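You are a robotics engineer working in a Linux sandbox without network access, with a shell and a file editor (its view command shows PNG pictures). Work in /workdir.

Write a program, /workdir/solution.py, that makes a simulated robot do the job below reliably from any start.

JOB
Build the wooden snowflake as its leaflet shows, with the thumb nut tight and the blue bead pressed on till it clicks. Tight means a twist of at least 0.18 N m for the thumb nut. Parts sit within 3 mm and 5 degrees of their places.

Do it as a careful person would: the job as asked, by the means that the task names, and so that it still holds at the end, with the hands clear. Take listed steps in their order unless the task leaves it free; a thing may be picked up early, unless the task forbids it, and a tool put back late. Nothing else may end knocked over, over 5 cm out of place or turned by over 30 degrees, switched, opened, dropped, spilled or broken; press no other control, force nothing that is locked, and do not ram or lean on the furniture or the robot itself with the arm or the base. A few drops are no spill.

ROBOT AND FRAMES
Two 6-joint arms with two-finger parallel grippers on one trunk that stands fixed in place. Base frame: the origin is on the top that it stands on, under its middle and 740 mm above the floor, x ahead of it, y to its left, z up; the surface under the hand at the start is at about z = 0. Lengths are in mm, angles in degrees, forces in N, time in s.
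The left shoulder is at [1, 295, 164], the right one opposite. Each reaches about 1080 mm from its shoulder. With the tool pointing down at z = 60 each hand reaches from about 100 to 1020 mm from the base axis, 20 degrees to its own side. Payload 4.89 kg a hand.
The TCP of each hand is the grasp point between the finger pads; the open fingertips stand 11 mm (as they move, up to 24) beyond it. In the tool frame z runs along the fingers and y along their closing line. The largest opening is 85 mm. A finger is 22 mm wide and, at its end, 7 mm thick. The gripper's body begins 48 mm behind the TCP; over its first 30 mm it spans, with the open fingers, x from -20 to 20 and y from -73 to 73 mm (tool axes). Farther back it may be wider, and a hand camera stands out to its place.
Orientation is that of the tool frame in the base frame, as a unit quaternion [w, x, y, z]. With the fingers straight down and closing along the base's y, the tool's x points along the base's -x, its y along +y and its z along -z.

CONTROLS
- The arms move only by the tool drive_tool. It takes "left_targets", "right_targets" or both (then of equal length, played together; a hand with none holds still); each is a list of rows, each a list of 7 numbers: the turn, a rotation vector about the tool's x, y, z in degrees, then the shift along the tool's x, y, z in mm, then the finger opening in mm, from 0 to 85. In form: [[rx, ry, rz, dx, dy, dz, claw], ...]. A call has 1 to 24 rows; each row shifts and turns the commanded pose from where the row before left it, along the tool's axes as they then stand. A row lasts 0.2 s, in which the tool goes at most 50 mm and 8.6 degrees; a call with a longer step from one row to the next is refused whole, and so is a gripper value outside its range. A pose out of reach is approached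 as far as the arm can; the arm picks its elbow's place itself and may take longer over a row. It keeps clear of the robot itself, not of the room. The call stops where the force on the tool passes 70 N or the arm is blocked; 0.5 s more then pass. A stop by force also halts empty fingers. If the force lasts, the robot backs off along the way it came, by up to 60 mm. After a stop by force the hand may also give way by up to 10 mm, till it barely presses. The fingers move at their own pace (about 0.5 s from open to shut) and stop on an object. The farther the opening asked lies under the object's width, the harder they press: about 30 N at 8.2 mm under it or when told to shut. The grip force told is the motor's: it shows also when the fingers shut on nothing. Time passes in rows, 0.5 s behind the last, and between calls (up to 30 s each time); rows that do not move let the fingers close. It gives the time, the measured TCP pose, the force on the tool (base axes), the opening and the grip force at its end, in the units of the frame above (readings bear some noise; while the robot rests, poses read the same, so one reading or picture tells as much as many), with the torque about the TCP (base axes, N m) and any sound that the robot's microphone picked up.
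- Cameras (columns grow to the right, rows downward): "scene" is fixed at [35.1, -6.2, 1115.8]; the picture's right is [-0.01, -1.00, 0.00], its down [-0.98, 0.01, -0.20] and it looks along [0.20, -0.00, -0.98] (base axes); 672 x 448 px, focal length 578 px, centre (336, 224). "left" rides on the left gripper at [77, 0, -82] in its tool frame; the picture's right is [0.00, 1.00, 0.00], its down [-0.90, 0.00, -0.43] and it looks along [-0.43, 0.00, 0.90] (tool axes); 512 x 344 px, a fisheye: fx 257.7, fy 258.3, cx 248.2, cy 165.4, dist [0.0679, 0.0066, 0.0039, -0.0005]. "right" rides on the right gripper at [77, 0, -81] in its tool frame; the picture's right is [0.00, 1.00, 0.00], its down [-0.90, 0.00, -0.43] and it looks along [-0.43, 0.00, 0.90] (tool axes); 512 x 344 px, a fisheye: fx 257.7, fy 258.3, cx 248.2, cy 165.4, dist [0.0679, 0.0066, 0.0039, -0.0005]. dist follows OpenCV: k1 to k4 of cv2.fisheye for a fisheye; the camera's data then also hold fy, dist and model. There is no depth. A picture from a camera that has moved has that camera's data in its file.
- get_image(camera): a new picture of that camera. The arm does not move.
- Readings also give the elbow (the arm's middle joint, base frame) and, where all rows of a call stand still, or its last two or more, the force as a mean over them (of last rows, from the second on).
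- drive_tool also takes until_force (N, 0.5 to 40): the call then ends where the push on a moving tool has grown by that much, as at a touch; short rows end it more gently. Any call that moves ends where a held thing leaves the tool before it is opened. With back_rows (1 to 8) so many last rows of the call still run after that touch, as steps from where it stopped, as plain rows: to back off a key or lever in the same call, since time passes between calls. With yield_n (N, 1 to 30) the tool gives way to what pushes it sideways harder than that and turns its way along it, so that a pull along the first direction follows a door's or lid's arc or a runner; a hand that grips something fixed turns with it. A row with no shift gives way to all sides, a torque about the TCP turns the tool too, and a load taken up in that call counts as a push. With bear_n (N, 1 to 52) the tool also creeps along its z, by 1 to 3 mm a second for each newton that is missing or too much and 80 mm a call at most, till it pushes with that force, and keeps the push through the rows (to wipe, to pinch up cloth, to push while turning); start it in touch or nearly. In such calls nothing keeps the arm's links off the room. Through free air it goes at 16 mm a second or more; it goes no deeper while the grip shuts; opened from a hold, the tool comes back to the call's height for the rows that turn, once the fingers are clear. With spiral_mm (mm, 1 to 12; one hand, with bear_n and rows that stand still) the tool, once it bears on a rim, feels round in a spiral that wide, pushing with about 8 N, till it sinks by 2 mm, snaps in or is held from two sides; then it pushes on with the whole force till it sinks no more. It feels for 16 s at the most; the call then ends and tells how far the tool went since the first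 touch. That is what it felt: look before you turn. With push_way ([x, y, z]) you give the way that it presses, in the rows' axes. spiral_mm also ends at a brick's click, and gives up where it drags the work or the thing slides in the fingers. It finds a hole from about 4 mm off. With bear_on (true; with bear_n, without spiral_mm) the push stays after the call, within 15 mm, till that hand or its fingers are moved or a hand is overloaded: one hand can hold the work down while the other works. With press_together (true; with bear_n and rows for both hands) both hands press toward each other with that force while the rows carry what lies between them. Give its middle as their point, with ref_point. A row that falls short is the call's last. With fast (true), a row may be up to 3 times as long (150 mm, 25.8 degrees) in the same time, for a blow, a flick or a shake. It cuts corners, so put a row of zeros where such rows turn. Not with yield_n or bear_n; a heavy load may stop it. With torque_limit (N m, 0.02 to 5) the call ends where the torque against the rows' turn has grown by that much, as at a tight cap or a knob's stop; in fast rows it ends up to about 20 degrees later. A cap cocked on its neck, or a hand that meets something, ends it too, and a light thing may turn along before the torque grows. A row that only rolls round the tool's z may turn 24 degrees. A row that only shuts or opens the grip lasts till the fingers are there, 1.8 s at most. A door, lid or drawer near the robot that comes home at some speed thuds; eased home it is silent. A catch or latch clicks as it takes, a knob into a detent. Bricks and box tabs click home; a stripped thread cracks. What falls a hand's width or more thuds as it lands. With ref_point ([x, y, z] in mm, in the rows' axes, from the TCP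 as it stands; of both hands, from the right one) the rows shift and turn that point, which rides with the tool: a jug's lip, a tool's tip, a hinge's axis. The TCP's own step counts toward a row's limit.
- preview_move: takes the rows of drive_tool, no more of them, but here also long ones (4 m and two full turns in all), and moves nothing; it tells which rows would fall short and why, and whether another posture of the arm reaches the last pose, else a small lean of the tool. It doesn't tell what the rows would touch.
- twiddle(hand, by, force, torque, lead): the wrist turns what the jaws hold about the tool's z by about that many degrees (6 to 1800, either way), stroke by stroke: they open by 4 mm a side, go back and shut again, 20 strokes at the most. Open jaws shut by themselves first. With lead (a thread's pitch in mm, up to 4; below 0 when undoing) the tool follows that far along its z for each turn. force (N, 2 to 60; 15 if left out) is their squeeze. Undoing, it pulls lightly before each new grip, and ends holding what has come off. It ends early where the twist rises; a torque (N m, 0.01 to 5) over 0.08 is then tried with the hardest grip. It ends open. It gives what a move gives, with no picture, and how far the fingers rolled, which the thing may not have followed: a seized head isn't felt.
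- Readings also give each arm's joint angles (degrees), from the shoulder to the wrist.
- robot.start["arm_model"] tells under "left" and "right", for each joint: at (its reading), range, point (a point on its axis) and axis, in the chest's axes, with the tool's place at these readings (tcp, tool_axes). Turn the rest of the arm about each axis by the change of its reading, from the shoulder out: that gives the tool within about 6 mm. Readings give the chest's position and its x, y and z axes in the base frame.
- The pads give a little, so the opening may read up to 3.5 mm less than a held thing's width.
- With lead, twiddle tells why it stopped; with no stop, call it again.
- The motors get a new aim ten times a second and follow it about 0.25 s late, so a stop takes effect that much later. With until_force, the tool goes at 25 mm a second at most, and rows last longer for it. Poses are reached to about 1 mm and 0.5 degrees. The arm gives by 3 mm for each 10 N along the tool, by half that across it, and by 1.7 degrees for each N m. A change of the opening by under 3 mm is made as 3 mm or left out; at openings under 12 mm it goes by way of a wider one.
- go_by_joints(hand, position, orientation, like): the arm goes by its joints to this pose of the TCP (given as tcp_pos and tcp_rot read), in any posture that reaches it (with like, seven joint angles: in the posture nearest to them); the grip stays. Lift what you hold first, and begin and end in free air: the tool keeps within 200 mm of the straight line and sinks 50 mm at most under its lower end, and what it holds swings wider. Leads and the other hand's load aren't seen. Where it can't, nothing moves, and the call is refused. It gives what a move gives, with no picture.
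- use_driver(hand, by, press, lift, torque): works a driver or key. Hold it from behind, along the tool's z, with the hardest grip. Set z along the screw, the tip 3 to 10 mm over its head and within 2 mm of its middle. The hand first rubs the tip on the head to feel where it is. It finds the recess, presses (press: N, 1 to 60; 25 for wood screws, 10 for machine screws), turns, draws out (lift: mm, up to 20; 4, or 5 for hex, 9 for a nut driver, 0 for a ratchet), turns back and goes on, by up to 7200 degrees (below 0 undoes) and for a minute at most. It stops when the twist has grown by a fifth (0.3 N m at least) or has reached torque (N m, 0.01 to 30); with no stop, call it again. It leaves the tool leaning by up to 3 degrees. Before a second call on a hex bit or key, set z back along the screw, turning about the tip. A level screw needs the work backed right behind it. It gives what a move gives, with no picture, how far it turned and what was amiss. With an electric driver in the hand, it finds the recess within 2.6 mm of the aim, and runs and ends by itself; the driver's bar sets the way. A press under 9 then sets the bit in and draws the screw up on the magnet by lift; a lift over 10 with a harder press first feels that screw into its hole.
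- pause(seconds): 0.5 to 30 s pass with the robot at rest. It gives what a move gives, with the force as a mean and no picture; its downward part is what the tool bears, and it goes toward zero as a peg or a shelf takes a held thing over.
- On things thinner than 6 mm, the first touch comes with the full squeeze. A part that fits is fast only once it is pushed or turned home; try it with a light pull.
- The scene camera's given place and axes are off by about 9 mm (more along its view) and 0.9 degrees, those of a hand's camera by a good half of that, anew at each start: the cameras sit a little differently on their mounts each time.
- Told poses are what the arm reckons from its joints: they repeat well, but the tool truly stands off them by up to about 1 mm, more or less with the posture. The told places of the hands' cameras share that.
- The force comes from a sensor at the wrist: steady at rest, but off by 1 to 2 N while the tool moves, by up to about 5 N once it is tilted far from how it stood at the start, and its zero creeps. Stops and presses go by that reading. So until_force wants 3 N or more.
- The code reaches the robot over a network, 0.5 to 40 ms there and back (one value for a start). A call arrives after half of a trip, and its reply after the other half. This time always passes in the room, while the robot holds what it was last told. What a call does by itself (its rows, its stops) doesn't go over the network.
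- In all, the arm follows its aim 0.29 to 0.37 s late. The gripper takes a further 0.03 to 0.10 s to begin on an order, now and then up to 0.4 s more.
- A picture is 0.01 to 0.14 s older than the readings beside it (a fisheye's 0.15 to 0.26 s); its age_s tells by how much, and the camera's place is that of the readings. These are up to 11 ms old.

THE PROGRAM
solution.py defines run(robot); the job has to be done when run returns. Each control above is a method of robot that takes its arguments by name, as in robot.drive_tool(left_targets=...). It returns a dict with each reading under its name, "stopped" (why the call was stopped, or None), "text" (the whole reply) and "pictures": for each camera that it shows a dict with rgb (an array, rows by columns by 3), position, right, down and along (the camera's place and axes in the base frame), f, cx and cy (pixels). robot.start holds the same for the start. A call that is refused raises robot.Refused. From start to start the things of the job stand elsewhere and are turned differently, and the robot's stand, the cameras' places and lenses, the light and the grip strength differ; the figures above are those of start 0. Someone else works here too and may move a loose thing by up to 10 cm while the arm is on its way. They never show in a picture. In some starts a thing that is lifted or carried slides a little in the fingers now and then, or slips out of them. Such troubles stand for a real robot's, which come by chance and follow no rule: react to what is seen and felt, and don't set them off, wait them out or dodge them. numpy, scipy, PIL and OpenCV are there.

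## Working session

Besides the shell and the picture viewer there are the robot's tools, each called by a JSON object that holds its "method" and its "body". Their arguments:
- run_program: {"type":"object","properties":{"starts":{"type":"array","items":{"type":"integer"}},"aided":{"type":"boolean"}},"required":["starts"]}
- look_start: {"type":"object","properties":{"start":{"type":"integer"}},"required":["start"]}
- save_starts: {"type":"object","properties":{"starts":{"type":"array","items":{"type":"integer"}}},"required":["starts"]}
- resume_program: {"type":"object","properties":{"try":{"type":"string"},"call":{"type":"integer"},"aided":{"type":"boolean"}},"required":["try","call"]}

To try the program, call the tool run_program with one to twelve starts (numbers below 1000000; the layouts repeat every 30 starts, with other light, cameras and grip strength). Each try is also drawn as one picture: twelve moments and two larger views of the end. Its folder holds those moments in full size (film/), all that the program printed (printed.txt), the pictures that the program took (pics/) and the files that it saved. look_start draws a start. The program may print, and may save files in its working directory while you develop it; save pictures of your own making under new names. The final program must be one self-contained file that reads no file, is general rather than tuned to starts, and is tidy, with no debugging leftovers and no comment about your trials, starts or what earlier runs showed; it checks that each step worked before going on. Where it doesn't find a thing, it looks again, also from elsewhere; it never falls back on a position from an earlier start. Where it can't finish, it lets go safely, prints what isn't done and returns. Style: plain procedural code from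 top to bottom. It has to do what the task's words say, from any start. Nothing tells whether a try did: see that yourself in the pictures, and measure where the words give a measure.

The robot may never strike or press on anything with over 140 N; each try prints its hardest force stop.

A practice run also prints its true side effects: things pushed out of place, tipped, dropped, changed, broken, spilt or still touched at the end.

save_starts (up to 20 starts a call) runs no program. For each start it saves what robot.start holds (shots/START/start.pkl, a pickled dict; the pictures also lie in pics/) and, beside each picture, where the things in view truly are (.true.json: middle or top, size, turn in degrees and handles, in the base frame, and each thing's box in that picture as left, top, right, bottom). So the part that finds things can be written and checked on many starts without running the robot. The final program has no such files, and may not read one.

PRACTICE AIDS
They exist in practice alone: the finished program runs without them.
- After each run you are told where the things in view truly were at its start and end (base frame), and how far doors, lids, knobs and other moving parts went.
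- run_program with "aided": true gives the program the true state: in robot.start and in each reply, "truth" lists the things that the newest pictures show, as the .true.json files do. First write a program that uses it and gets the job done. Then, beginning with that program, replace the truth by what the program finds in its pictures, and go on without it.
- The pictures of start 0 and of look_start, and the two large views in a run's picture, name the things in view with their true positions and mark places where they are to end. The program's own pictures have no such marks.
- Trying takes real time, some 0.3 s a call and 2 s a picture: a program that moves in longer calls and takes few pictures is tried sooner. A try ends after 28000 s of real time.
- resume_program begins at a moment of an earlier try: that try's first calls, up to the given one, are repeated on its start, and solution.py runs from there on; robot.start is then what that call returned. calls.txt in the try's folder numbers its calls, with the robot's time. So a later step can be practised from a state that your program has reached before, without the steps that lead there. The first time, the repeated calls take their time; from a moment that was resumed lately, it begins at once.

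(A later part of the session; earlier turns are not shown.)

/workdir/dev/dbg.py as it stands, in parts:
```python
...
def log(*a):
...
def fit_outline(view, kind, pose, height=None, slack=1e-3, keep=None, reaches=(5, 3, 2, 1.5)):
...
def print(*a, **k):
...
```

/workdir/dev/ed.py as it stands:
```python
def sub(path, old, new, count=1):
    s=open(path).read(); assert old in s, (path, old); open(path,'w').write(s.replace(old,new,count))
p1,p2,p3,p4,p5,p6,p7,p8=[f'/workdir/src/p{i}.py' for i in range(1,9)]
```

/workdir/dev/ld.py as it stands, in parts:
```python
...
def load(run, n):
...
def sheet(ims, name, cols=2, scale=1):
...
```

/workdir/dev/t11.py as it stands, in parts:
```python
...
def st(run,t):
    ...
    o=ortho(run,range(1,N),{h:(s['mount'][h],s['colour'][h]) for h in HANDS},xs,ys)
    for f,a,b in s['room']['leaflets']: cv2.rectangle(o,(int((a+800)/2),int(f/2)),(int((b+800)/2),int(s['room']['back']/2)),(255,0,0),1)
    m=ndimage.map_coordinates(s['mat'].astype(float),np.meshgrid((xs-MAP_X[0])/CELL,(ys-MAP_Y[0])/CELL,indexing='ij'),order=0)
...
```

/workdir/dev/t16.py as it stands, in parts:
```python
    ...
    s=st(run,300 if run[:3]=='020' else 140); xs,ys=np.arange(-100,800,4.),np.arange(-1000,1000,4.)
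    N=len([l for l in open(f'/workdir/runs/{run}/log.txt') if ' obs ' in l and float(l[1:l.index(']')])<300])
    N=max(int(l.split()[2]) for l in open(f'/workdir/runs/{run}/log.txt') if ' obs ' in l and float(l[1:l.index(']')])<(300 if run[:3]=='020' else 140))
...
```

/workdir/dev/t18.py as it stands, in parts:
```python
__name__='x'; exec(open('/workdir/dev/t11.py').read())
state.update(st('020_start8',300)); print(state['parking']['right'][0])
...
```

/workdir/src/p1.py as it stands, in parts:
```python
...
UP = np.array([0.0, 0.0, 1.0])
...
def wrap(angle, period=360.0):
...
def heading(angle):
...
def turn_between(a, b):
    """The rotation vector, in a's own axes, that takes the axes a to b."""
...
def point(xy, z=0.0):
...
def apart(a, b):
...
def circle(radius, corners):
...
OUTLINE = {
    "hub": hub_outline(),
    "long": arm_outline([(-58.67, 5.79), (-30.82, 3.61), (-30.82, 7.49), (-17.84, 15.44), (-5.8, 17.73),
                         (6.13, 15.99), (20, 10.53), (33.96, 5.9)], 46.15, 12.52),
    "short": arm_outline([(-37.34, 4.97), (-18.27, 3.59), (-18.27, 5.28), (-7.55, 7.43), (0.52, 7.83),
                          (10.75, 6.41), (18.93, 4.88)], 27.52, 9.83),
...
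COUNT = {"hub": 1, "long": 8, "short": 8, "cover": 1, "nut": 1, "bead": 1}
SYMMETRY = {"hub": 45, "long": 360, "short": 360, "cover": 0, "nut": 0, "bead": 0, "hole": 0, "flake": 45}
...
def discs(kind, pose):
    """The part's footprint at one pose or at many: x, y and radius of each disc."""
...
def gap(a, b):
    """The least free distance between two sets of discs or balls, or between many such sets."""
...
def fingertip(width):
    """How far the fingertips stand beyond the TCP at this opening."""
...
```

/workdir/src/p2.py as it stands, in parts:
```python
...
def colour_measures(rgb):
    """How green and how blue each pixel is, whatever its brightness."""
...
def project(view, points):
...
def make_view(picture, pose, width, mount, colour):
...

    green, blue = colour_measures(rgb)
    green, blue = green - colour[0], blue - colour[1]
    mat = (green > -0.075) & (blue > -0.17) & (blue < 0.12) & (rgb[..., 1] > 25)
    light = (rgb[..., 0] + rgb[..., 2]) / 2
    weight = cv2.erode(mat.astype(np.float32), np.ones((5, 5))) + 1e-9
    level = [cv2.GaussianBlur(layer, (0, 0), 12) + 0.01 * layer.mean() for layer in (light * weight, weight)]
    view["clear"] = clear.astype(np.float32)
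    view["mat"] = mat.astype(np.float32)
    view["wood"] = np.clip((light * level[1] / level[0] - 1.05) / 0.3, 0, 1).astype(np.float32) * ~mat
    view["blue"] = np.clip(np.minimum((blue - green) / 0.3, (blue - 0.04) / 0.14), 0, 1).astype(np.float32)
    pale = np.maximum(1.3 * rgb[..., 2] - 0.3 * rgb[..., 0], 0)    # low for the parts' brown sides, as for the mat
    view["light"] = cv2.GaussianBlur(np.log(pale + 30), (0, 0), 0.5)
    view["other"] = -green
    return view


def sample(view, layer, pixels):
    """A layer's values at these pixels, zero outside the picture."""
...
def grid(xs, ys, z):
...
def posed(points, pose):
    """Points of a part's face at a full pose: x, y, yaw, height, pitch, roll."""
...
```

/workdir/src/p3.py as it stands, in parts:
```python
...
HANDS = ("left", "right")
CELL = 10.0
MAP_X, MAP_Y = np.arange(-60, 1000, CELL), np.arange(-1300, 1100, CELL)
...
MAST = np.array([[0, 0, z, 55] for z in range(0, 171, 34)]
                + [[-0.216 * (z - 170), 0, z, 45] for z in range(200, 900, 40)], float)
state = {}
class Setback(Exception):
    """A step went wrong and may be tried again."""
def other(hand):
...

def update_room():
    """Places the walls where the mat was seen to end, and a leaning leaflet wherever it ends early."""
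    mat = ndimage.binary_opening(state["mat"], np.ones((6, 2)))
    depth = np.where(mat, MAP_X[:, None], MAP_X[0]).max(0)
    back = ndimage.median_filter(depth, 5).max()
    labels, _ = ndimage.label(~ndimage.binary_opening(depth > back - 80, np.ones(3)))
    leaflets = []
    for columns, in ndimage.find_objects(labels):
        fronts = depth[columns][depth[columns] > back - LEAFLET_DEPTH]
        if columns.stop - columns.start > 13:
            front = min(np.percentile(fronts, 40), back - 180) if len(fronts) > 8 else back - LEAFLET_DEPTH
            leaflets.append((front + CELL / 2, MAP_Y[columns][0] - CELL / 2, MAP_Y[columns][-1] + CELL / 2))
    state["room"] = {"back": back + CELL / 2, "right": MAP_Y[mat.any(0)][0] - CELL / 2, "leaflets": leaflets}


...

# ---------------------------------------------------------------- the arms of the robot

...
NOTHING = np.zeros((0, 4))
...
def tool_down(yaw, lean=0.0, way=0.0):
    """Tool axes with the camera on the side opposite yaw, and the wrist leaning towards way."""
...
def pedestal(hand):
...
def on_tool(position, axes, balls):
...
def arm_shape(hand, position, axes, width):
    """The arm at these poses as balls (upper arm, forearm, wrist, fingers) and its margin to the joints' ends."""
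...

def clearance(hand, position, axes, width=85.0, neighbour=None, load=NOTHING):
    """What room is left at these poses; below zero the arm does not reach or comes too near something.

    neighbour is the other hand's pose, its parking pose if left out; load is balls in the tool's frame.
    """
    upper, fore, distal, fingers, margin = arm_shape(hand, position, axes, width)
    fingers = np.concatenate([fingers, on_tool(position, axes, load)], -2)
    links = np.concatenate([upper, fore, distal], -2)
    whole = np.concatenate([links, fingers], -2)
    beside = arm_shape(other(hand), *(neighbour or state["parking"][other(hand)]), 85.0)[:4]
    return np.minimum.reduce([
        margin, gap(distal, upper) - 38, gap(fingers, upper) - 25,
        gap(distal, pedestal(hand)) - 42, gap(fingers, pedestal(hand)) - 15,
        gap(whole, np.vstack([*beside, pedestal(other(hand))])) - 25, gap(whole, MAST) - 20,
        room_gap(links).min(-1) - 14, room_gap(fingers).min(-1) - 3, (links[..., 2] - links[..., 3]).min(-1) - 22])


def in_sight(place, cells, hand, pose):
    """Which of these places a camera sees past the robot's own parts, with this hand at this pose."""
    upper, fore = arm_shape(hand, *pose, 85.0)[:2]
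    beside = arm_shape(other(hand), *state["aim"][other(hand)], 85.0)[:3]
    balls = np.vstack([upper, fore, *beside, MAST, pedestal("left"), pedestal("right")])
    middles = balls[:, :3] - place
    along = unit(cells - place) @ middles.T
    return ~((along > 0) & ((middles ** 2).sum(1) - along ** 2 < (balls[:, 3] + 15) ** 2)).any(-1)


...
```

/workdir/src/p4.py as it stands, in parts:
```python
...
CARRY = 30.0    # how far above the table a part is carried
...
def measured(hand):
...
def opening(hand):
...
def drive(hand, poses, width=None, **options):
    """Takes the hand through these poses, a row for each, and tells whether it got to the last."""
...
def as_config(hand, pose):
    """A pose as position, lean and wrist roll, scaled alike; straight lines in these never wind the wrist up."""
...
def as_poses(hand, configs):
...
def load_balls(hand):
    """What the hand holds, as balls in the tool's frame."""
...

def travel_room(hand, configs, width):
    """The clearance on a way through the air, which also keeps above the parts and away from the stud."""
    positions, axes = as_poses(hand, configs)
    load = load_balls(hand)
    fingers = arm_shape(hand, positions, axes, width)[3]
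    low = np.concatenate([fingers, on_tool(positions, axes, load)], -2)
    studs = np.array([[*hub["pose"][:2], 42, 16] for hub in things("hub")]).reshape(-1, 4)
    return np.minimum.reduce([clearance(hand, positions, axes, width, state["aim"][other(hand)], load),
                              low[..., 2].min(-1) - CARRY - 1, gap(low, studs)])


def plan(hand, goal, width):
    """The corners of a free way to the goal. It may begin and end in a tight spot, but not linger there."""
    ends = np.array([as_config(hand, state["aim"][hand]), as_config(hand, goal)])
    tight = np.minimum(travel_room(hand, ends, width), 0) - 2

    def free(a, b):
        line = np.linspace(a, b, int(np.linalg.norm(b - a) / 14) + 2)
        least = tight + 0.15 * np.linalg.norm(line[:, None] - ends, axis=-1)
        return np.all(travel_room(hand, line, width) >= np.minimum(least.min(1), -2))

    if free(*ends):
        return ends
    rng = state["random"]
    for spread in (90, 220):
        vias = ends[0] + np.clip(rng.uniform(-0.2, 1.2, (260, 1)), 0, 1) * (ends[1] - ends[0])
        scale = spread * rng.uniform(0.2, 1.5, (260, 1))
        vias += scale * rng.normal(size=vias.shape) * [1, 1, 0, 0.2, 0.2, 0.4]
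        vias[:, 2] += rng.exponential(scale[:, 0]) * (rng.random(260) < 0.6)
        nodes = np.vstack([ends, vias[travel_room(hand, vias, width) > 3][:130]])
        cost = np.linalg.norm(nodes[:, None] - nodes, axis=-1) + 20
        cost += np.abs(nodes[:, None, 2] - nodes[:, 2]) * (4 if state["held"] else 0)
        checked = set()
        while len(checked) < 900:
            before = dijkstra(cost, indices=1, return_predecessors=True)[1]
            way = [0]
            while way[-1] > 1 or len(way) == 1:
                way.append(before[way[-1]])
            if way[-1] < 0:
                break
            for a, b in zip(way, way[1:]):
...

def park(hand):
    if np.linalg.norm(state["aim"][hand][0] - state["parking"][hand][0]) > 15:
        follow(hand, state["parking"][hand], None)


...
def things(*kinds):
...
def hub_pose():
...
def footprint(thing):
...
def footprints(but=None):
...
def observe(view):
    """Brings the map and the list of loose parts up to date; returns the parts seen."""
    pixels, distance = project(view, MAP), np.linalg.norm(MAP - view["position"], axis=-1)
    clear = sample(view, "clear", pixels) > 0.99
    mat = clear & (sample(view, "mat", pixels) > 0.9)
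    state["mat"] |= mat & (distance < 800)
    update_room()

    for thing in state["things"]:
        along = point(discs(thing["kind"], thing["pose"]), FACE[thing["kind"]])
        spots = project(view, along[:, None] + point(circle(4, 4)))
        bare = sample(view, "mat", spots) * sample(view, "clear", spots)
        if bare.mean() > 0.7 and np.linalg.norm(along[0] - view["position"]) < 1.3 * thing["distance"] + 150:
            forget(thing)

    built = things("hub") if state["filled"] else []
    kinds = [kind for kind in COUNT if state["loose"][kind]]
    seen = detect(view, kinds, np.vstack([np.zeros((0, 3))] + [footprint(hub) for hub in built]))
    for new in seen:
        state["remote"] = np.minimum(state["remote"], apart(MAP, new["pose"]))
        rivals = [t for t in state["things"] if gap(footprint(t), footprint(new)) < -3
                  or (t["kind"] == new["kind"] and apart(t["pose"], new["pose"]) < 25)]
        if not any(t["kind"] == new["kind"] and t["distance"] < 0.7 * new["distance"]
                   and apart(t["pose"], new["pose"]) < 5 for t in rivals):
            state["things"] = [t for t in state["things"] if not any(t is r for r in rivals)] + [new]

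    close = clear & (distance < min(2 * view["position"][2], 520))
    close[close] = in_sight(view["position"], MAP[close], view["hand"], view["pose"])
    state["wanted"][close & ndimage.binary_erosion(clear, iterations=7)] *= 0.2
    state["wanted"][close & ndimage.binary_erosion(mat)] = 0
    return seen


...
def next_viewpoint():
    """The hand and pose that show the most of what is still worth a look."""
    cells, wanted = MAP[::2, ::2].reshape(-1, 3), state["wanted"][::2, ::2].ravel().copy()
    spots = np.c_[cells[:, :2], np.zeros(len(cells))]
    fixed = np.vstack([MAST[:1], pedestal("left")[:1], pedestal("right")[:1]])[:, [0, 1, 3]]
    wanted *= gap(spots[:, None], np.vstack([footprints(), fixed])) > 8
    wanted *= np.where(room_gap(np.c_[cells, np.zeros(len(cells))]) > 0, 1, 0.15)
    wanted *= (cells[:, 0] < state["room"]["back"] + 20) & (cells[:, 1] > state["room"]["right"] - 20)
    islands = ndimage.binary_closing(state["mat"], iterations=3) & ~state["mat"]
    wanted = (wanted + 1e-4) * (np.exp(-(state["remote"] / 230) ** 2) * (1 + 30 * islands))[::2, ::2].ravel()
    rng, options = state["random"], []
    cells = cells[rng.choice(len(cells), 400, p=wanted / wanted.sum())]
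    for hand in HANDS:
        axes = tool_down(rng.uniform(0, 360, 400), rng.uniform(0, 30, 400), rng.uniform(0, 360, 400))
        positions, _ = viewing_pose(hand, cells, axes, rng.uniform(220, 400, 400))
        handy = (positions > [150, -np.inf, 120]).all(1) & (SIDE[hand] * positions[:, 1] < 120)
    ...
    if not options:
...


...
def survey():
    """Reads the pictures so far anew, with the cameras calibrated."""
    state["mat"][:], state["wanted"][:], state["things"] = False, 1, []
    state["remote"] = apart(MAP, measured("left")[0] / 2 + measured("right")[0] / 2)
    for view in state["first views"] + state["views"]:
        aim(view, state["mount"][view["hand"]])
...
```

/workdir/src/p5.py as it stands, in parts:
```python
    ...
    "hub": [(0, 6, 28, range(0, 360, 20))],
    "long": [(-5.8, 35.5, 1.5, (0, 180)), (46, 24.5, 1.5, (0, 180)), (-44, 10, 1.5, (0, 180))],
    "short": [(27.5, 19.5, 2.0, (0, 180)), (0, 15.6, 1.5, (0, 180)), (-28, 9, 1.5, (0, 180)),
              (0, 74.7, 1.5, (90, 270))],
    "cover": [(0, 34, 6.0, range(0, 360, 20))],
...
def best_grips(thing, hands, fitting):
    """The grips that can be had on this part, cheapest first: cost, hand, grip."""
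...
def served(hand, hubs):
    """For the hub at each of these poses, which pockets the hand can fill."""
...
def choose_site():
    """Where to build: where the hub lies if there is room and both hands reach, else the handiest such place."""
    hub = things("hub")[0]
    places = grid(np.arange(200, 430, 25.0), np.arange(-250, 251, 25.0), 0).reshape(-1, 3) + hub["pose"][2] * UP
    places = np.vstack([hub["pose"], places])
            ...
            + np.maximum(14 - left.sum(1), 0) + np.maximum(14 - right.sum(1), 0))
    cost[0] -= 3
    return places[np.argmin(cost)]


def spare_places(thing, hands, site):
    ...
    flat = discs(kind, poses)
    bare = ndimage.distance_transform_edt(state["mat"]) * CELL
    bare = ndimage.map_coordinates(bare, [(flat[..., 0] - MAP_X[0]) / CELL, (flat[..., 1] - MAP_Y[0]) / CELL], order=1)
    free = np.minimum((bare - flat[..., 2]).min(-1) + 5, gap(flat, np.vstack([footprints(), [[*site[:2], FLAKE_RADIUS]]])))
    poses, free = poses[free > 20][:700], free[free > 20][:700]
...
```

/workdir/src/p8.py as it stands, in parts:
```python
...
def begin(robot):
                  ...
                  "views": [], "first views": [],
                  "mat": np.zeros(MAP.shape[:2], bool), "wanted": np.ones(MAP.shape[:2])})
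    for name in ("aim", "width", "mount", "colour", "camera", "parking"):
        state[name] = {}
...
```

View /workdir/pics/a.png

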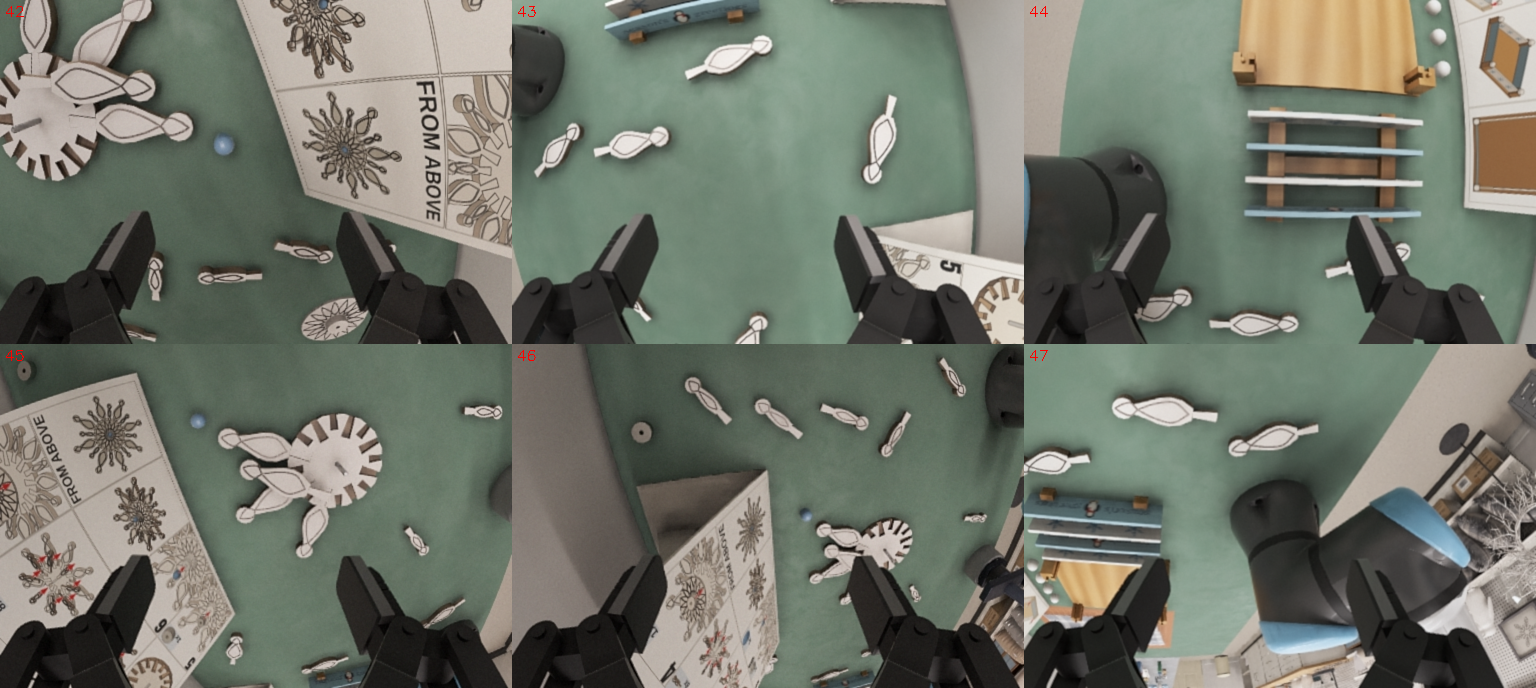

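```bash
cd /workdir && cat > dev/t19.py <<'E'
exec(open('/workdir/dev/ld.py').read())
import glob
acc={'long':[], 'short':[]}
xs,ys=np.arange(-65,65,.125),np.arange(-20,20,.125); G=grid(xs,ys,0)
for run in ('019_start4','019_start6','019_start11'):
  for n in range(20,80):
    v,p=load(run,n)
    for t in p['things']:
        if t['kind'] in acc and np.linalg.norm(point(t['pose'])-v['position'])<190:
            full,vis,fit=fit_outline(v,t['kind'],t['pose'])
            if vis>.99 and fit>.92:
                px=project(v,posed(G,full)).astype(np.float32); im=cv2.remap(v['rgb'][...,1].astype(np.float32),px[...,0],px[...,1],cv2.INTER_CUBIC)
                acc[t['kind']].append(im/np.percentile(im,95))
ims=[]
for k,a in acc.items():
    m=np.mean(a,0); m=(m+m[:,::-1])/2; print(k,len(a)); ims.append(np.dstack([np.clip(m.T*230,0,255).astype(np.uint8)]*3))
    half=np.interp(xs,*OUTLINE[k][OUTLINE[k][:,1]>0][::-1].T)
    out=[]
    for x in np.arange(-34,58,2):
        i=np.argmin(abs(xs-x)); sel=(ys>=0)&(ys<half[i]-1.2)
        if sel.any() and x>OUTLINE[k][:,0].min() and x<OUTLINE[k][:,0].max(): j=np.argmin(np.where(sel,m[i],9)); out.append('%d:%.1f(%.2f)'%(x,ys[j],m[i,j]))
    print(' '.join(out))
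sheet(ims,'/workdir/pics/a.png',1,1)
E
python dev/t19.py
```

```text
long 4
-34:1.4(0.99) -32:1.1(1.00) -30:4.0(0.97) -28:0.0(0.95) -26:0.0(0.38) -24:2.1(0.41) -22:4.0(0.40) -20:5.9(0.39) -18:7.6(0.40) -16:9.1(0.40) -14:10.5(0.40) -12:11.5(0.42) -10:12.2(0.40) -8:12.6(0.42) -6:12.8(0.42) -4:12.6(0.42) -2:12.4(0.38) 0:12.1(0.40) 2:11.5(0.39) 4:11.1(0.39) 6:10.4(0.37) 8:9.8(0.37) 10:9.1(0.36) 12:8.5(0.38) 14:7.9(0.37) 16:7.1(0.38) 18:6.2(0.37) 20:5.2(0.35) 22:4.4(0.37) 24:3.2(0.36) 26:2.2(0.36) 28:1.2(0.43) 30:0.0(0.36) 32:1.8(0.39) 34:4.1(0.37) 36:6.4(0.33) 38:7.5(0.37) 40:7.5(0.38) 42:7.2(0.39) 44:6.6(0.34) 46:5.8(0.35) 48:4.9(0.37) 50:3.8(0.37) 52:2.5(0.37) 54:1.0(0.38) 56:0.0(0.58)
short 7
-34:0.5(1.01) -32:1.8(1.01) -30:1.8(1.01) -28:0.6(1.01) -26:0.8(1.00) -24:1.2(1.00) -22:1.1(1.00) -20:1.4(1.00) -18:4.1(0.93) -16:0.0(0.76) -14:0.1(0.46) -12:1.9(0.51) -10:2.9(0.51) -8:3.8(0.53) -6:4.4(0.54) -4:4.5(0.53) -2:4.5(0.54) 0:4.4(0.55) 2:4.0(0.55) 4:3.6(0.56) 6:3.2(0.56) 8:2.8(0.56) 10:2.2(0.56) 12:1.8(0.56) 14:1.0(0.59) 16:0.0(0.54) 18:0.0(0.55) 20:3.0(0.59) 22:5.0(0.61) 24:5.6(0.61) 26:5.2(0.60) 28:4.4(0.61) 30:3.2(0.61) 32:2.0(0.62) 34:0.0(0.60) 36:3.6(0.95)
```

View /workdir/pics/a.png

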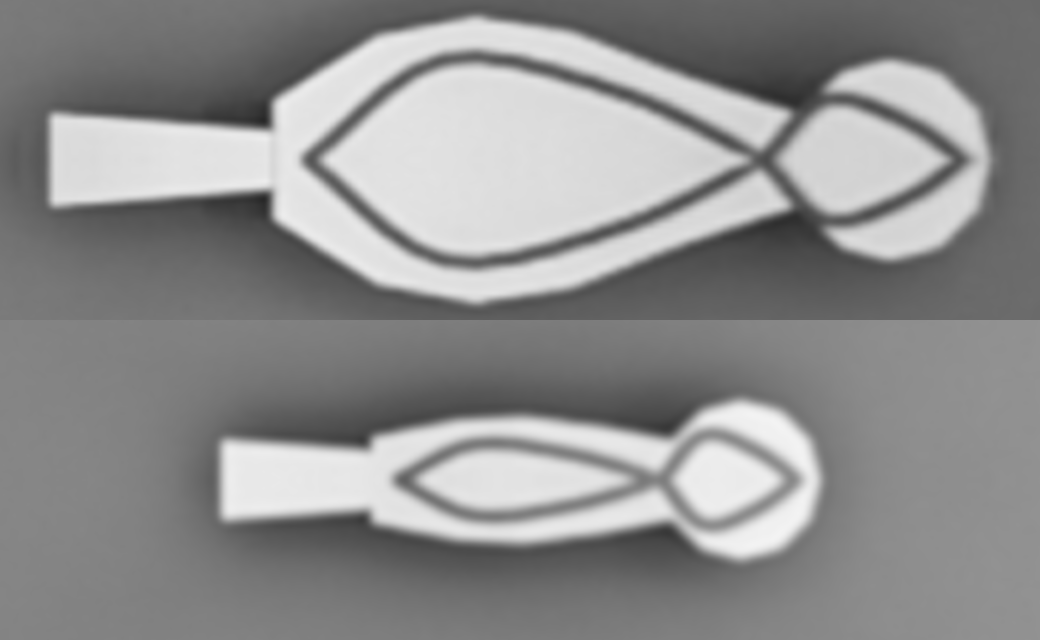

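```bash
cd /workdir && cp -r src src_019 && grep -h "drive" runs/019_start7/log.txt | grep -v "changed by as much" | cut -c1-260 | head -4; python - <<'E'
import sys; sys.path.insert(0,'/workdir/dev')
from ed import *
s=open(p3).read()
a=s.index('CELL = 10.0'); b=s.index('MAST =')
s=s[:a]+'''CELL = 5.0
MAP_X, MAP_Y = np.arange(-60, 1000, CELL), np.arange(-1300, 1100, CELL)
MAP = grid(MAP_X, MAP_Y, 0)
LEAFLET_DEPTH, LEAFLET_HEIGHT, LEAFLET_LEAN = 195, 275, 29
CLUTTER_HEIGHT = 65
'''+s[b:]
a=s.index('def update_room'); b=s.index('# ---------------------------------------------------------------- the arms of the robot')
s=s[:a]+'''def painted(flat, margin):
    """The map's cells that lie within this margin of these discs."""
    cells = np.zeros(MAP.shape[:2], np.uint8)
    for row, column, radius in np.round((flat - [MAP_X[0], MAP_Y[0], -margin]) / CELL).astype(int).tolist():
        cv2.circle(cells, (column, row), radius, 1, -1)
    return cells > 0


def on_map(layer, places):
    cells = np.round((places[..., :2] - MAP[0, 0, :2]) / CELL).astype(int)
    return layer[tuple(np.moveaxis(np.clip(cells, 0, np.array(layer.shape) - 1), -1, 0))]


def update_room():
    """Places the walls where the mat was seen to end, and a leaning leaflet wherever it ends early.

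    Any other broad patch that is neither mat nor a part of the kit is clutter, to be kept clear of.
    """
    mat = ndimage.binary_opening(state["mat"], np.ones((6, 2)))
    depth = np.where(mat, MAP_X[:, None], MAP_X[0]).max(0)
    back, right = ndimage.median_filter(depth, 9).max() + CELL / 2, MAP_Y[mat.any(0)][0] - CELL / 2
    strange = state["seen"] & ~state["mat"] & ~state["explained"] & (MAP[..., 0] < back) & (MAP[..., 1] > right)
    foot, leaflets = back - LEAFLET_DEPTH, []
    for columns, in ndimage.find_objects(ndimage.label(ndimage.median_filter(depth, 3) < foot + 30)[0]):
        if np.ptp(MAP_Y[columns]) > 130:
            front = np.clip(np.percentile(depth[columns], 70) + CELL / 2, foot - 20, foot + 3)
            leaflets.append((front, MAP_Y[columns][0] - CELL / 2, MAP_Y[columns][-1] + CELL / 2))
            strange[MAP_X > front - 10, columns] = False
    clutter = cv2.morphologyEx(strange.astype(np.uint8), cv2.MORPH_CLOSE, np.ones((7, 7)))
    clutter = cv2.morphologyEx(clutter, cv2.MORPH_OPEN, np.ones((13, 13)))
    state["room"] = {"back": back, "right": right, "leaflets": leaflets,
                     "clutter": CELL * np.clip(cv2.distanceTransform(1 - clutter, cv2.DIST_L2, 5) - 2, 0, 200)}


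def room_gap(balls):
    """How far each ball (x, y, z, radius) keeps from the walls, the leaflets and the clutter."""
    x, y, z, radius = np.moveaxis(balls, -1, 0)
    room, slope = state["room"], heading(-LEAFLET_LEAN)
    free = np.minimum.reduce([room["back"] - x, y - room["right"],
                              np.hypot(on_map(room["clutter"], balls), np.maximum(z - CLUTTER_HEIGHT, 0))])
    for front, low, high in room["leaflets"]:
        ahead = np.maximum((front - x) * slope[0] - z * slope[1], z - LEAFLET_HEIGHT)
        beside = np.maximum(low - y, y - high)
        outside = np.hypot(np.maximum(ahead, 0), np.maximum(beside, 0))
        free = np.minimum(free, outside + np.minimum(np.maximum(ahead, beside), 0))
    return free - radius


'''+s[b:]
a=s.index('def clearance'); b=s.index('def in_sight')
s=s[:a]+'''def margins(hand, position, axes, width=85.0, neighbour=None, load=NOTHING):
    """What room is left at these poses; below zero the arm does not reach or comes too near something.

    The columns are for the room's things, the joints' ends, the arm itself, the rest of the robot and the table.
    neighbour is the other hand's pose, its parking pose if left out; load is balls in the tool's frame.
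    """
    upper, fore, distal, fingers, margin = arm_shape(hand, position, axes, width)
    load = on_tool(position, axes, load)
    ends = np.concatenate([fingers, load], -2)
    links = np.concatenate([upper, fore, distal], -2)
    whole = np.concatenate([links, ends], -2)
    beside = arm_shape(other(hand), *(neighbour or state["parking"][other(hand)]), 85.0)[:4]
    room = [room_gap(links).min(-1) - 14, room_gap(fingers).min(-1) - 4, room_gap(load).min(-1, initial=1e3) - 4]
    itself = [gap(distal, upper) - 38, gap(ends, upper) - 25,
              gap(distal, pedestal(hand)) - 42, gap(ends, pedestal(hand)) - 15]
    robot = [gap(whole, np.vstack([*beside, pedestal(other(hand))])) - 25, gap(whole, MAST) - 20]
    return np.stack([np.min(room, 0), margin, np.min(itself, 0), np.min(robot, 0),
                     (links[..., 2] - links[..., 3]).min(-1) - 22], -1)


def clearance(*arguments):
    return margins(*arguments).min(-1)


'''+s[b:]
open(p3,'w').write(s)

s=open(p4).read()
a=s.index('def travel_room'); b=s.index('def park(')
s=s[:a]+'''def travel_room(hand, configs, width):
    """The margins on a way through the air: wider to the room's things, and also above the parts and the stud."""
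    positions, axes = as_poses(hand, configs)
    load = load_balls(hand)
    fingers = arm_shape(hand, positions, axes, width)[3]
    low = np.concatenate([fingers, on_tool(positions, axes, load)], -2)
    studs = np.array([[*hub["pose"][:2], 42, 16] for hub in things("hub")]).reshape(-1, 4)
    return np.c_[margins(hand, positions, axes, width, state["aim"][other(hand)], load) - [12, 0, 0, 0, 0],
                 low[..., 2].min(-1) - CARRY - 1, gap(low, studs)]


def way_costs(nodes):
    """The cost of each straight way between these configs. A load is best kept low, and over bare mat."""
    lengths = np.linalg.norm(nodes[:, None] - nodes, axis=-1)
    if not state["held"]:
        return lengths + 20
    over = on_map(painted(footprints(), 25), np.linspace(nodes[:, None, :2], nodes[None, :, :2], 24)).mean(0)
    return lengths + 20 + 4 * np.abs(nodes[:, None, 2] - nodes[:, 2]) + 3 * over * apart(nodes[:, None], nodes)


def plan(hand, goal, width):
    """The corners of a free way to the goal. It may begin and end in a tight spot, but not linger there."""
    ends = np.array([as_config(hand, state["aim"][hand]), as_config(hand, goal)])
    tight = np.minimum(travel_room(hand, ends, width), 0) - 1.5

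    def free(a, b):
        line = np.linspace(a, b, int(np.linalg.norm(b - a) / 10) + 2)
        least = tight + 0.12 * np.linalg.norm(line[:, None] - ends, axis=-1)[..., None]
        return np.all(travel_room(hand, line, width) >= np.minimum(least.min(1), -1.5))

    if free(*ends) and way_costs(ends)[0, 1] < np.linalg.norm(ends[1] - ends[0]) + 150:
        return ends
    rng = state["random"]
    for spread in (90, 220, 50):
        vias = ends[0] + np.clip(rng.uniform(-0.2, 1.2, (300, 1)), 0, 1) * (ends[1] - ends[0])
        scale = spread * rng.uniform(0.2, 1.5, (300, 1))
        vias += scale * rng.normal(size=vias.shape) * [1, 1, 0, 0.2, 0.2, 0.4]
        vias[:, 3:5] *= rng.uniform(size=(300, 1)) ** 0.5 if state["held"] else 1
        vias[:, 2] += rng.exponential(scale[:, 0]) * (rng.random(300) < 0.6)
        nodes = np.vstack([ends, vias[travel_room(hand, vias, width).min(1) > 2][:130]])
        cost, checked = way_costs(nodes), set()
        while len(checked) < 900:
            before = dijkstra(cost, indices=1, return_predecessors=True)[1]
            way = [0]
            while way[-1] > 1 or len(way) == 1:
                way.append(before[way[-1]])
            if way[-1] < 0:
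                break
            for a, b in zip(way, way[1:]):
                if (a, b) not in checked:
                    checked |= {(a, b), (b, a)}
                    if not free(nodes[a], nodes[b]):
                        cost[a, b] = cost[b, a] = 0
                        break
            else:
                return nodes[way]
    raise Setback(f"no free way for the {hand} hand")


def follow(hand, goal, width):
    """Drives a planned way, slower where it is narrow and with a halt at each corner so as not to cut it."""
    widest = opening(hand) if width is None else max(opening(hand), width)
    corners, poses = plan(hand, goal, widest), []
    for a, b in zip(corners, corners[1:]):
        line = np.linspace(a, b, 61)
        positions, axes = as_poses(hand, line)
        rows = np.maximum(np.linalg.norm(np.diff(positions, axis=0), axis=1) / 45,
                          np.linalg.norm(turn_between(axes[:-1], axes[1:]), axis=1) / 8)
        rows = np.r_[0, np.cumsum(rows * np.where(travel_room(hand, line[1:], widest)[:, 0] < 12, 2, 1) + 1e-6)]
        shares = np.interp(np.linspace(0, rows[-1], int(rows[-1]) + 2)[1:], rows, np.linspace(0, 1, 61))
        poses += poses[-1:] + list(zip(*as_poses(hand, a + shares[:, None] * (b - a))))
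    if not drive(hand, poses, width):
        raise Setback(f"the {hand} hand was stopped on its way")
    position, axes = measured(hand)
    if np.abs(position - goal[0]).max() > 1.2 or np.abs(turn_between(axes, goal[1])).max() > 0.7:
        state["aim"][hand] = position, axes


'''+s[b:]
s=s.replace('''        vias[:, 3:5] *= rng.uniform(size=(300, 1)) ** 0.5 if state["held"] else 1
''','')
open(p4,'w').write(s)
sub(p4,'''    mat = clear & (sample(view, "mat", pixels) > 0.9)
    state["mat"] |= mat & (distance < 800)
    update_room()

''','''    mat = clear & (sample(view, "sure mat", pixels) > 0.9)
    close = clear & (distance < min(2 * view["position"][2], 520))
    close[close] = in_sight(view["position"], MAP[close], view["hand"], view["pose"])
    state["mat"] |= mat & (distance < 800)
    state["seen"] |= close

''')
sub(p4,'''        state["remote"] = np.minimum(state["remote"], apart(MAP, new["pose"]))
''','''        state["remote"] = np.minimum(state["remote"], apart(MAP, new["pose"]))
        state["explained"] |= painted(footprint(new), 20)
''')
sub(p4,'''    close = clear & (distance < min(2 * view["position"][2], 520))
    close[close] = in_sight(view["position"], MAP[close], view["hand"], view["pose"])
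    state["wanted"][close & ndimage.binary_erosion(clear, iterations=7)] *= 0.2
    state["wanted"][close & ndimage.binary_erosion(mat)] = 0
''','''    state["wanted"][close & ndimage.binary_erosion(clear, iterations=14)] *= 0.2
    state["wanted"][close & ndimage.binary_erosion(mat, iterations=2)] = 0
    update_room()
''')
sub(p4,'MAP[::2, ::2].reshape(-1, 3), state["wanted"][::2, ::2].ravel().copy()','MAP[::3, ::3].reshape(-1, 3), state["wanted"][::3, ::3].ravel().copy()')
sub(p4,'''    spots = np.c_[cells[:, :2], np.zeros(len(cells))]
    fixed = np.vstack([MAST[:1], pedestal("left")[:1], pedestal("right")[:1]])[:, [0, 1, 3]]
    wanted *= gap(spots[:, None], np.vstack([footprints(), fixed])) > 8
''','''    fixed = np.vstack([MAST[:1], pedestal("left")[:1], pedestal("right")[:1]])[:, [0, 1, 3]]
    wanted *= ~on_map(painted(np.vstack([footprints(), fixed]), 10), cells)
''')
sub(p4,'iterations=3) & ~state["mat"]','iterations=6) & ~state["mat"]')
sub(p4,'(1 + 30 * islands))[::2, ::2]','(1 + 30 * islands))[::3, ::3]')
sub(p4,'''    state["mat"][:], state["wanted"][:], state["things"] = False, 1, []
''','''    state.update({name: np.zeros(MAP.shape[:2], bool) for name in ("mat", "seen", "explained")})
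    state["wanted"], state["things"] = np.ones(MAP.shape[:2]), []
''')
sub(p8,''',
                  "mat": np.zeros(MAP.shape[:2], bool), "wanted": np.ones(MAP.shape[:2])})''','})')
sub(p2,'''    view["mat"] = mat.astype(np.float32)
''','''    view["mat"] = mat.astype(np.float32)
    view["sure mat"] = cv2.erode(view["mat"], np.ones((3, 3)))
''')
sub(p5,'''    bare = ndimage.distance_transform_edt(state["mat"]) * CELL
    bare = ndimage.map_coordinates(bare, [(flat[..., 0] - MAP_X[0]) / CELL, (flat[..., 1] - MAP_Y[0]) / CELL], order=1)
''','''    bare = on_map(ndimage.distance_transform_edt(state["mat"]) * CELL, flat)
''')
sub(p5,'np.arange(-250, 251, 25.0)','np.arange(-450, 451, 25.0)')
sub(p5,'''    cost[0] -= 3
''','''    cost += (~on_map(state["mat"] | state["explained"], rim)).sum(1)
    cost[0] -= 3
''')
sub(p5,'"long": [(-5.8, 35.5, 1.5, (0, 180)), (46, 24.5, 1.5, (0, 180)), (-44, 10, 1.5, (0, 180))]','"long": [(-5.8, 35.5, 1.5, (0, 180)), (46, 24.5, 1.5, (0, 180)), (-44, 10, 1.5, (0, 180)),\n             (47, 24.5, 1.5, (25, 155, 205, 335))]')
sub(p5,'(0, 74.7, 1.5, (90, 270))]','(0, 74.7, 1.5, (90, 270)), (28.5, 19.5, 1.5, (25, 155, 205, 335))]')
E
cat > dev/t20.py <<'E'
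__name__='x'; exec(open('/workdir/dev/t11.py').read())
import time,os
def resurvey(run):
    T=300 if run[:3]=='020' else 125; s=st(run,T); state.clear(); state.update(s)
    N=max(int(l.split()[2]) for l in open(f'/workdir/runs/{run}/log.txt') if ' obs ' in l and float(l[1:l.index(']')])<T)
    views=[]
    for n in range(1,N+1):
        v,p=load(run,n); v['hand']=min(HANDS,key=lambda h: abs(p['colour'][0]-s['colour'][h][0])); views.append(v)
    state['first views'],state['views'],state['loose'],state['filled']=views,[],dict(COUNT),set()
    state['reply']={f'{h}_tcp_pos':views[i]['pose'][0] for i,h in enumerate(HANDS)}|{f'{h}_tcp_rot':[0,0,1,0] for h in HANDS}
    state['aim']=dict(state['parking']); state['held']=None; state['lost']=None
    t=time.time(); survey(); return (time.time()-t)/N
ims=[]
for run in sys.argv[1:]:
    dt=resurvey(run); r=state['room']; off=round((r['right']+535)/50)*50; ox=round((r['back']-692)/50)*50
    L=min(r['leaflets'],key=lambda l:abs(l[1]-off+148)); t=time.time(); site=state['site']=choose_site()
    print(run,'%.2f'%dt,'back',r['back']-692-ox,'right',r['right']-off,'leaflet',np.array(L)-[497+ox,-148+off,277+off],len(state['things']),'site',site[:2],hub_pose()[:2],'%.1f'%(time.time()-t),[served(h,site).sum() for h in HANDS])
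    pickle.dump({k:v for k,v in state.items() if k not in('first views','views')},open(f'/tmp/{run}.pkl','wb'))
    g=room_gap(np.concatenate([MAP,0*MAP[...,:1]],-1))
    im=np.dstack([g<=0,state['mat'],painted(footprints(),0)]).astype(np.uint8)*200; im[painted(np.array([[*site[:2],153]]),0)]//=2
    ims.append(im[::-1,::-1][30:])
sheet(ims,'/workdir/pics/a.png',3,1)
E
python dev/t20.py 020_start{0,1,2,3,4,5,6,7,8,9} 019_start10 019_start12
```

```text
[667]   drive right [288.2 187.3  57.6] [-2.8 -0.9  1.2] ['stops so far: 1, the hardest at 70 N', 'stopped in row 3 (right hand): the force on the tool passed its limit at 70 N (the readings are from after the stop); the commanded pose is now the measured one'
[670]   drive right [299.4 209.4  57.7] [-3.7 -0.9  1.3] ['stops so far: 2, the hardest at 91 N', 'stopped in row 11 (right hand): the force on the tool passed its limit at 91 N (the readings are from after the stop); the commanded pose is now the measured one
[671]   drive right [299.2 227.7  60. ] [ 0.5  0.1 -1. ] ['stops so far: 3, the hardest at 120 N', 'stopped in row 3 (right hand): the force on the tool passed its limit at 120 N (the readings are from after the stop); the commanded pose is now the measured on
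[672]   drive right [297.9 244.4  63.2] [-3.3  0.8  1. ] ['stops so far: 4, the hardest at 120 N', 'stopped in row 2 (right hand): the force on the tool passed its limit at 91 N (the readings are from after the stop); the commanded pose is now the measured one
020_start0 1.10 back 0.5 right -532.5 leaflet [-14.5  25.5  35.5] 20 site [275.  75.] [204.69  95.84] 0.7 [np.int64(15), np.int64(15)]
020_start1 1.04 back 0.5 right -537.5 leaflet [-4.5 55.5 65.5] 20 site [ 289.76 -102.85] [ 289.76 -102.85] 0.7 [np.int64(15), np.int64(16)]
020_start2 1.11 back -4.5 right -537.5 leaflet [ -1.5 -34.5 -29.5] 20 site [375.  50.] [404.68  16.69] 0.7 [np.int64(15), np.int64(16)]
020_start3 1.12 back 0.5 right -537.5 leaflet [0.5 0.5 0.5] 20 site [324.67  77.57] [324.67  77.57] 0.7 [np.int64(16), np.int64(15)]
020_start4 0.98 back 0.5 right -532.5 leaflet [ 0.5  0.5 10.5] 20 site [325. 125.] [409.26  57.47] 0.7 [np.int64(16), np.int64(14)]
020_start5 1.02 back 0.5 right -532.5 leaflet [0.5 0.5 0.5] 20 site [375. 125.] [409.91 120.1 ] 0.7 [np.int64(16), np.int64(15)]
020_start6 1.06 back -4.5 right -537.5 leaflet [ -1.5 -14.5   0.5] 20 site [375.  50.] [430.26  17.91] 0.7 [np.int64(15), np.int64(15)]
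020_start7 0.92 back 0.5 right -537.5 leaflet [0.5 0.5 0.5] 20 site [250.  50.] [132.66 -84.61] 0.7 [np.int64(15), np.int64(14)]
020_start8 1.03 back -4.5 right -537.5 leaflet [ -1.5 -14.5   0.5] 20 site [250. -50.] [236.69 -53.66] 0.6 [np.int64(16), np.int64(15)]
020_start9 1.01 back 0.5 right -537.5 leaflet [ -9.5 -14.5 -14.5] 20 site [ 337.49 -102.35] [ 337.49 -102.35] 0.6 [np.int64(15), np.int64(16)]
019_start10 0.88 back -4.5 right -537.5 leaflet [-1.5  5.5 10.5] 20 site [375. -75.] [ 426.83 -397.63] 0.6 [np.int64(16), np.int64(15)]
019_start12 0.98 back 0.5 right -532.5 leaflet [ -9.5 -14.5 -14.5] 20 site [248.9  -87.43] [248.9  -87.43] 0.6 [np.int64(15), np.int64(15)]
```

View /workdir/pics/a.png

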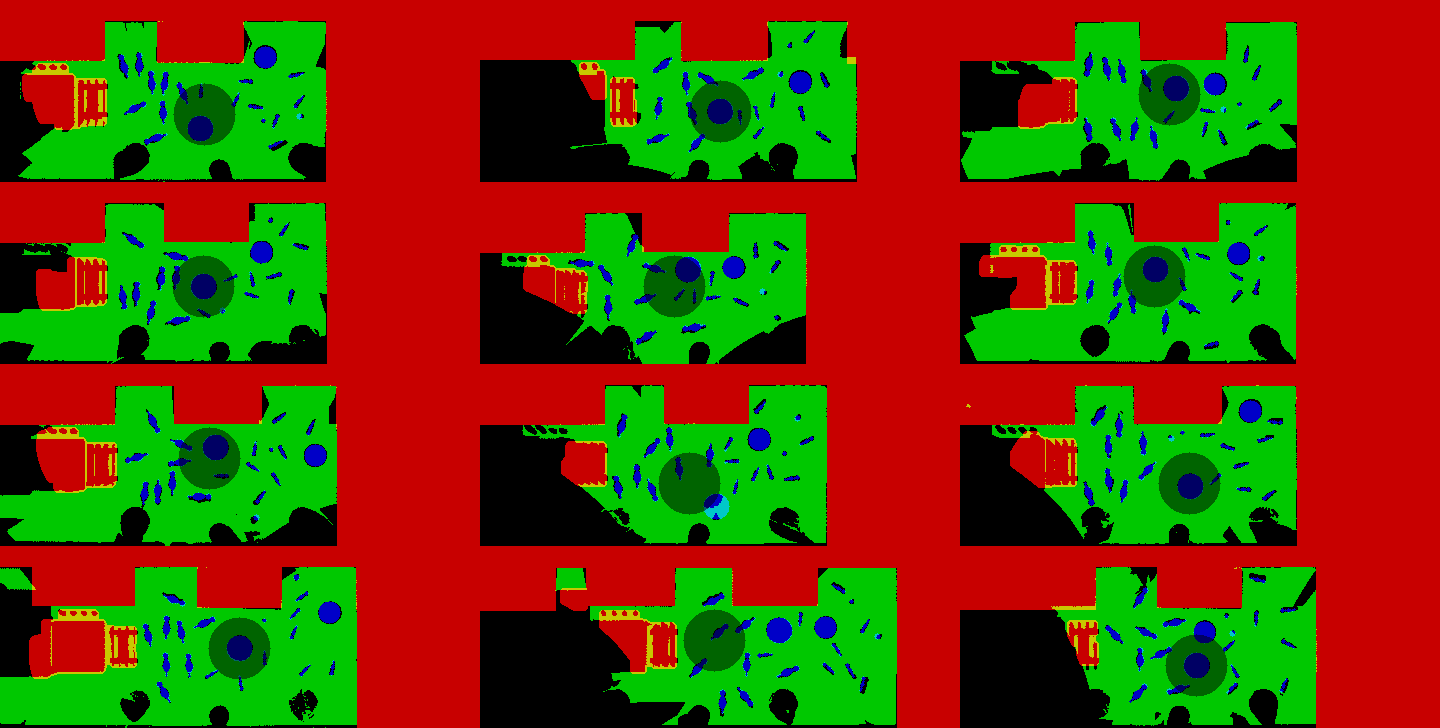

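```bash
cd /workdir && cat > dev/t21.py <<'E'
exec(open('/workdir/dev/ld.py').read())
import glob
for f in sorted(glob.glob('/tmp/0*_start*.pkl')):
    s=pickle.load(open(f,'rb')); r=s['room']; L=[l for l in r['leaflets'] if 400<l[2]-l[1]<470][0]
    mat=ndimage.binary_opening(s['mat'], np.ones((6, 2))); depth=np.where(mat, MAP_X[:, None], MAP_X[0]).max(0)
    d=depth[(MAP_Y>L[1])&(MAP_Y<L[2])]; print(f[5:-4],r['back']-L[0],[int(np.percentile(c,70)) for c in np.array_split(d,6)])
state.update(pickle.load(open('/tmp/020_start8.pkl','rb'))); state['things']=[]; state['tries']=0
rng=np.random.default_rng(0)
fixed=np.array([[60,420,0,92],[60,-420,0,92],[0,0,0,55]])
for kind in ('short','long','cover','nut','bead'):
    bad=[];n=0
    while n<(260 if SYMMETRY[kind] else 90):
        pose=np.array([rng.uniform(30,700),rng.uniform(-580,500),rng.uniform(0,360)])
        d=discs(kind,pose); b=np.c_[d[:,:2],0*d[:,2],d[:,2]]; g=min(room_gap(b).min(),gap(b,fixed))
        if not 12<g<70: continue
        n+=1
        if not best_grips({'kind':kind,'pose':pose},HANDS,False): bad.append((*pose.round().astype(int).tolist(),round(g)))
    print(kind,len(bad),n,bad[:16])
print(state['room']['right'],state['room']['leaflets'],len(best_grips({'kind':'short','pose':np.array([191,-446,128.])},HANDS,False)))
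E
time python dev/t21.py
```

```text
019_start10 192.0 [545, 545, 545, 545, 545, 545]
019_start12 205.0 [530, 530, 535, 535, 535, 535]
020_start0 210.0 [530, 530, 535, 530, 530, 530]
020_start1 200.0 [545, 540, 540, 540, 540, 540]
020_start2 192.0 [545, 545, 545, 545, 540, 540]
020_start3 195.0 [545, 545, 545, 545, 545, 545]
020_start4 195.0 [495, 495, 495, 495, 495, 495]
020_start5 195.0 [545, 545, 545, 545, 545, 545]
020_start6 192.0 [545, 545, 545, 545, 545, 545]
020_start7 195.0 [545, 545, 545, 545, 545, 545]
020_start8 192.0 [545, 545, 545, 545, 545, 545]
020_start9 205.0 [530, 530, 530, 535, 535, 540]
short 6 260 [(699, -495, 255, 24), (104, -544, 190, 28), (45, -541, 352, 22), (128, -318, 332, 23), (257, -557, 180, 20), (171, 383, 71, 17)]
long 8 260 [(681, 309, 75, 24), (51, -546, 158, 14), (575, -534, 31, 14), (679, 441, 101, 23), (672, -486, 238, 30), (680, -455, 235, 20), (622, -530, 34, 16), (253, -496, 113, 35)]
cover 0 90 []
nut 6 90 [(191, 484, 238, 40), (182, -538, 108, 36), (138, -512, 182, 15), (206, 495, 336, 26), (147, -537, 198, 37), (164, -541, 176, 32)]
bead 12 90 [(77, -556, 208, 22), (112, 319, 171, 13), (57, -301, 262, 18), (694, -549, 334, 25), (134, -537, 19, 37), (661, -558, 285, 16), (141, -510, 70, 20), (180, -545, 294, 33), (271, -563, 340, 16), (82, -547, 352, 28), (64, -44, 339, 14), (686, -249, 21, 28)]
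-587.5 [(np.float64(522.5), np.float64(-1302.5), np.float64(-582.5)), (np.float64(545.5), np.float64(-212.5), np.float64(227.5)), (np.float64(542.5), np.float64(522.5), np.float64(1097.5))] 0
real	0m55.268s
user	0m51.552s
sys	0m3.849s
```

```bash
cd /workdir && cat > dev/t22.py <<'E'
exec(open('/workdir/dev/ld.py').read())
state.update(pickle.load(open('/tmp/020_start8.pkl','rb'))); state['things']=[]; state['tries']=0
rng=np.random.default_rng(0); N=8000
for h in HANDS:
  for al in (-28,0,28):
    yaw,lean,way=rng.uniform(0,360,N),rng.uniform(0,55,N),rng.uniform(0,360,N)
    ax=tool_down(yaw,lean,way); tip=np.array([191,-446,7])+al*heading(128.); pos=tip-fingertip(25)*ax[...,2]
    m=np.minimum(margins(h,pos,ax,25.),margins(h,pos+40*UP,ax,25.)); c=m.min(1); ok=c>0
    print(h,al,ok.sum(),c.max().round(),m[c.argmax()].round(), 'lean',np.percentile(lean[ok],[0,50,100]).round() if ok.any() else '', 'way',np.percentile(wrap(way[ok]),[0,10,50,90,100]).round() if ok.any() else '', 'yaw', np.histogram(yaw[ok],np.arange(0,361,30))[0])
E
python dev/t22.py
```

```text
left -28 335 24.0 [ 83. 149. 259.  30.  24.] lean [22. 33. 55.] way [11. 18. 36. 53. 70.] yaw [36 48 39 15 23 21 28 31 35 27 15 17]
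left 0 284 20.0 [ 78. 146. 259.  20.  20.] lean [22. 34. 55.] way [ 2.  7. 23. 45. 61.] yaw [30 47 25  4 28 32 29 28 22 13  4 22]
left 28 116 8.0 [ 76.  15. 259.   8.  16.] lean [25. 37. 55.] way [-5. -0. 16. 39. 53.] yaw [25 12  0  0 12 30 27  3  0  0  2  5]
right -28 291 23.0 [ 35.  32.  27. 140.  23.] lean [19. 33. 55.] way [-32.  -5.  16.  39.  60.] yaw [38 48 22 20 20 16 30 16 36 14 13 18]
right 0 155 21.0 [ 22.  46.  26. 172.  21.] lean [24. 37. 55.] way [-33.  -6.  13.  38.  59.] yaw [32 39  5  5 17 18 17 10  2  0  2  8]
right 28 46 14.0 [ 61.  14.  15. 101.  14.] lean [29. 42. 54.] way [-16.  -6.  17.  37.  51.] yaw [12 10  0  0  4  8  8  1  0  0  0  3]
```

```bash
cd /workdir && cat > dev/t23.py <<'E'
exec(open('/workdir/dev/ld.py').read())
ims=[]
for run,n in (('018_start4',23),('018_start4',26),('019_start9',42)):
    v,p=load(run,n); g,b=colour_measures(v['rgb']); b-=p['colour'][1]; g-=p['colour'][0]
    line=cv2.morphologyEx(v['light'],cv2.MORPH_BLACKHAT,np.ones((5,5)))
    G=lambda x:np.dstack([np.clip(x*255,0,255).astype(np.uint8)]*3)
    ims+=[v['rgb'],G(-b/0.6),G(line/0.4)]
    if n==23: print('tan',b[150,365],b[152,360],g[150,365],'face',b[130,248],g[130,248],'hub',b[240,250],'backface',b[140,360])
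sheet(ims,'/workdir/pics/a.png',3,1)
E
python dev/t23.py
```

```text
tan -0.26462078 -0.29868126 -0.14540577 face -0.11368847 -0.15609264 hub -0.10589838 backface -0.12475777
```

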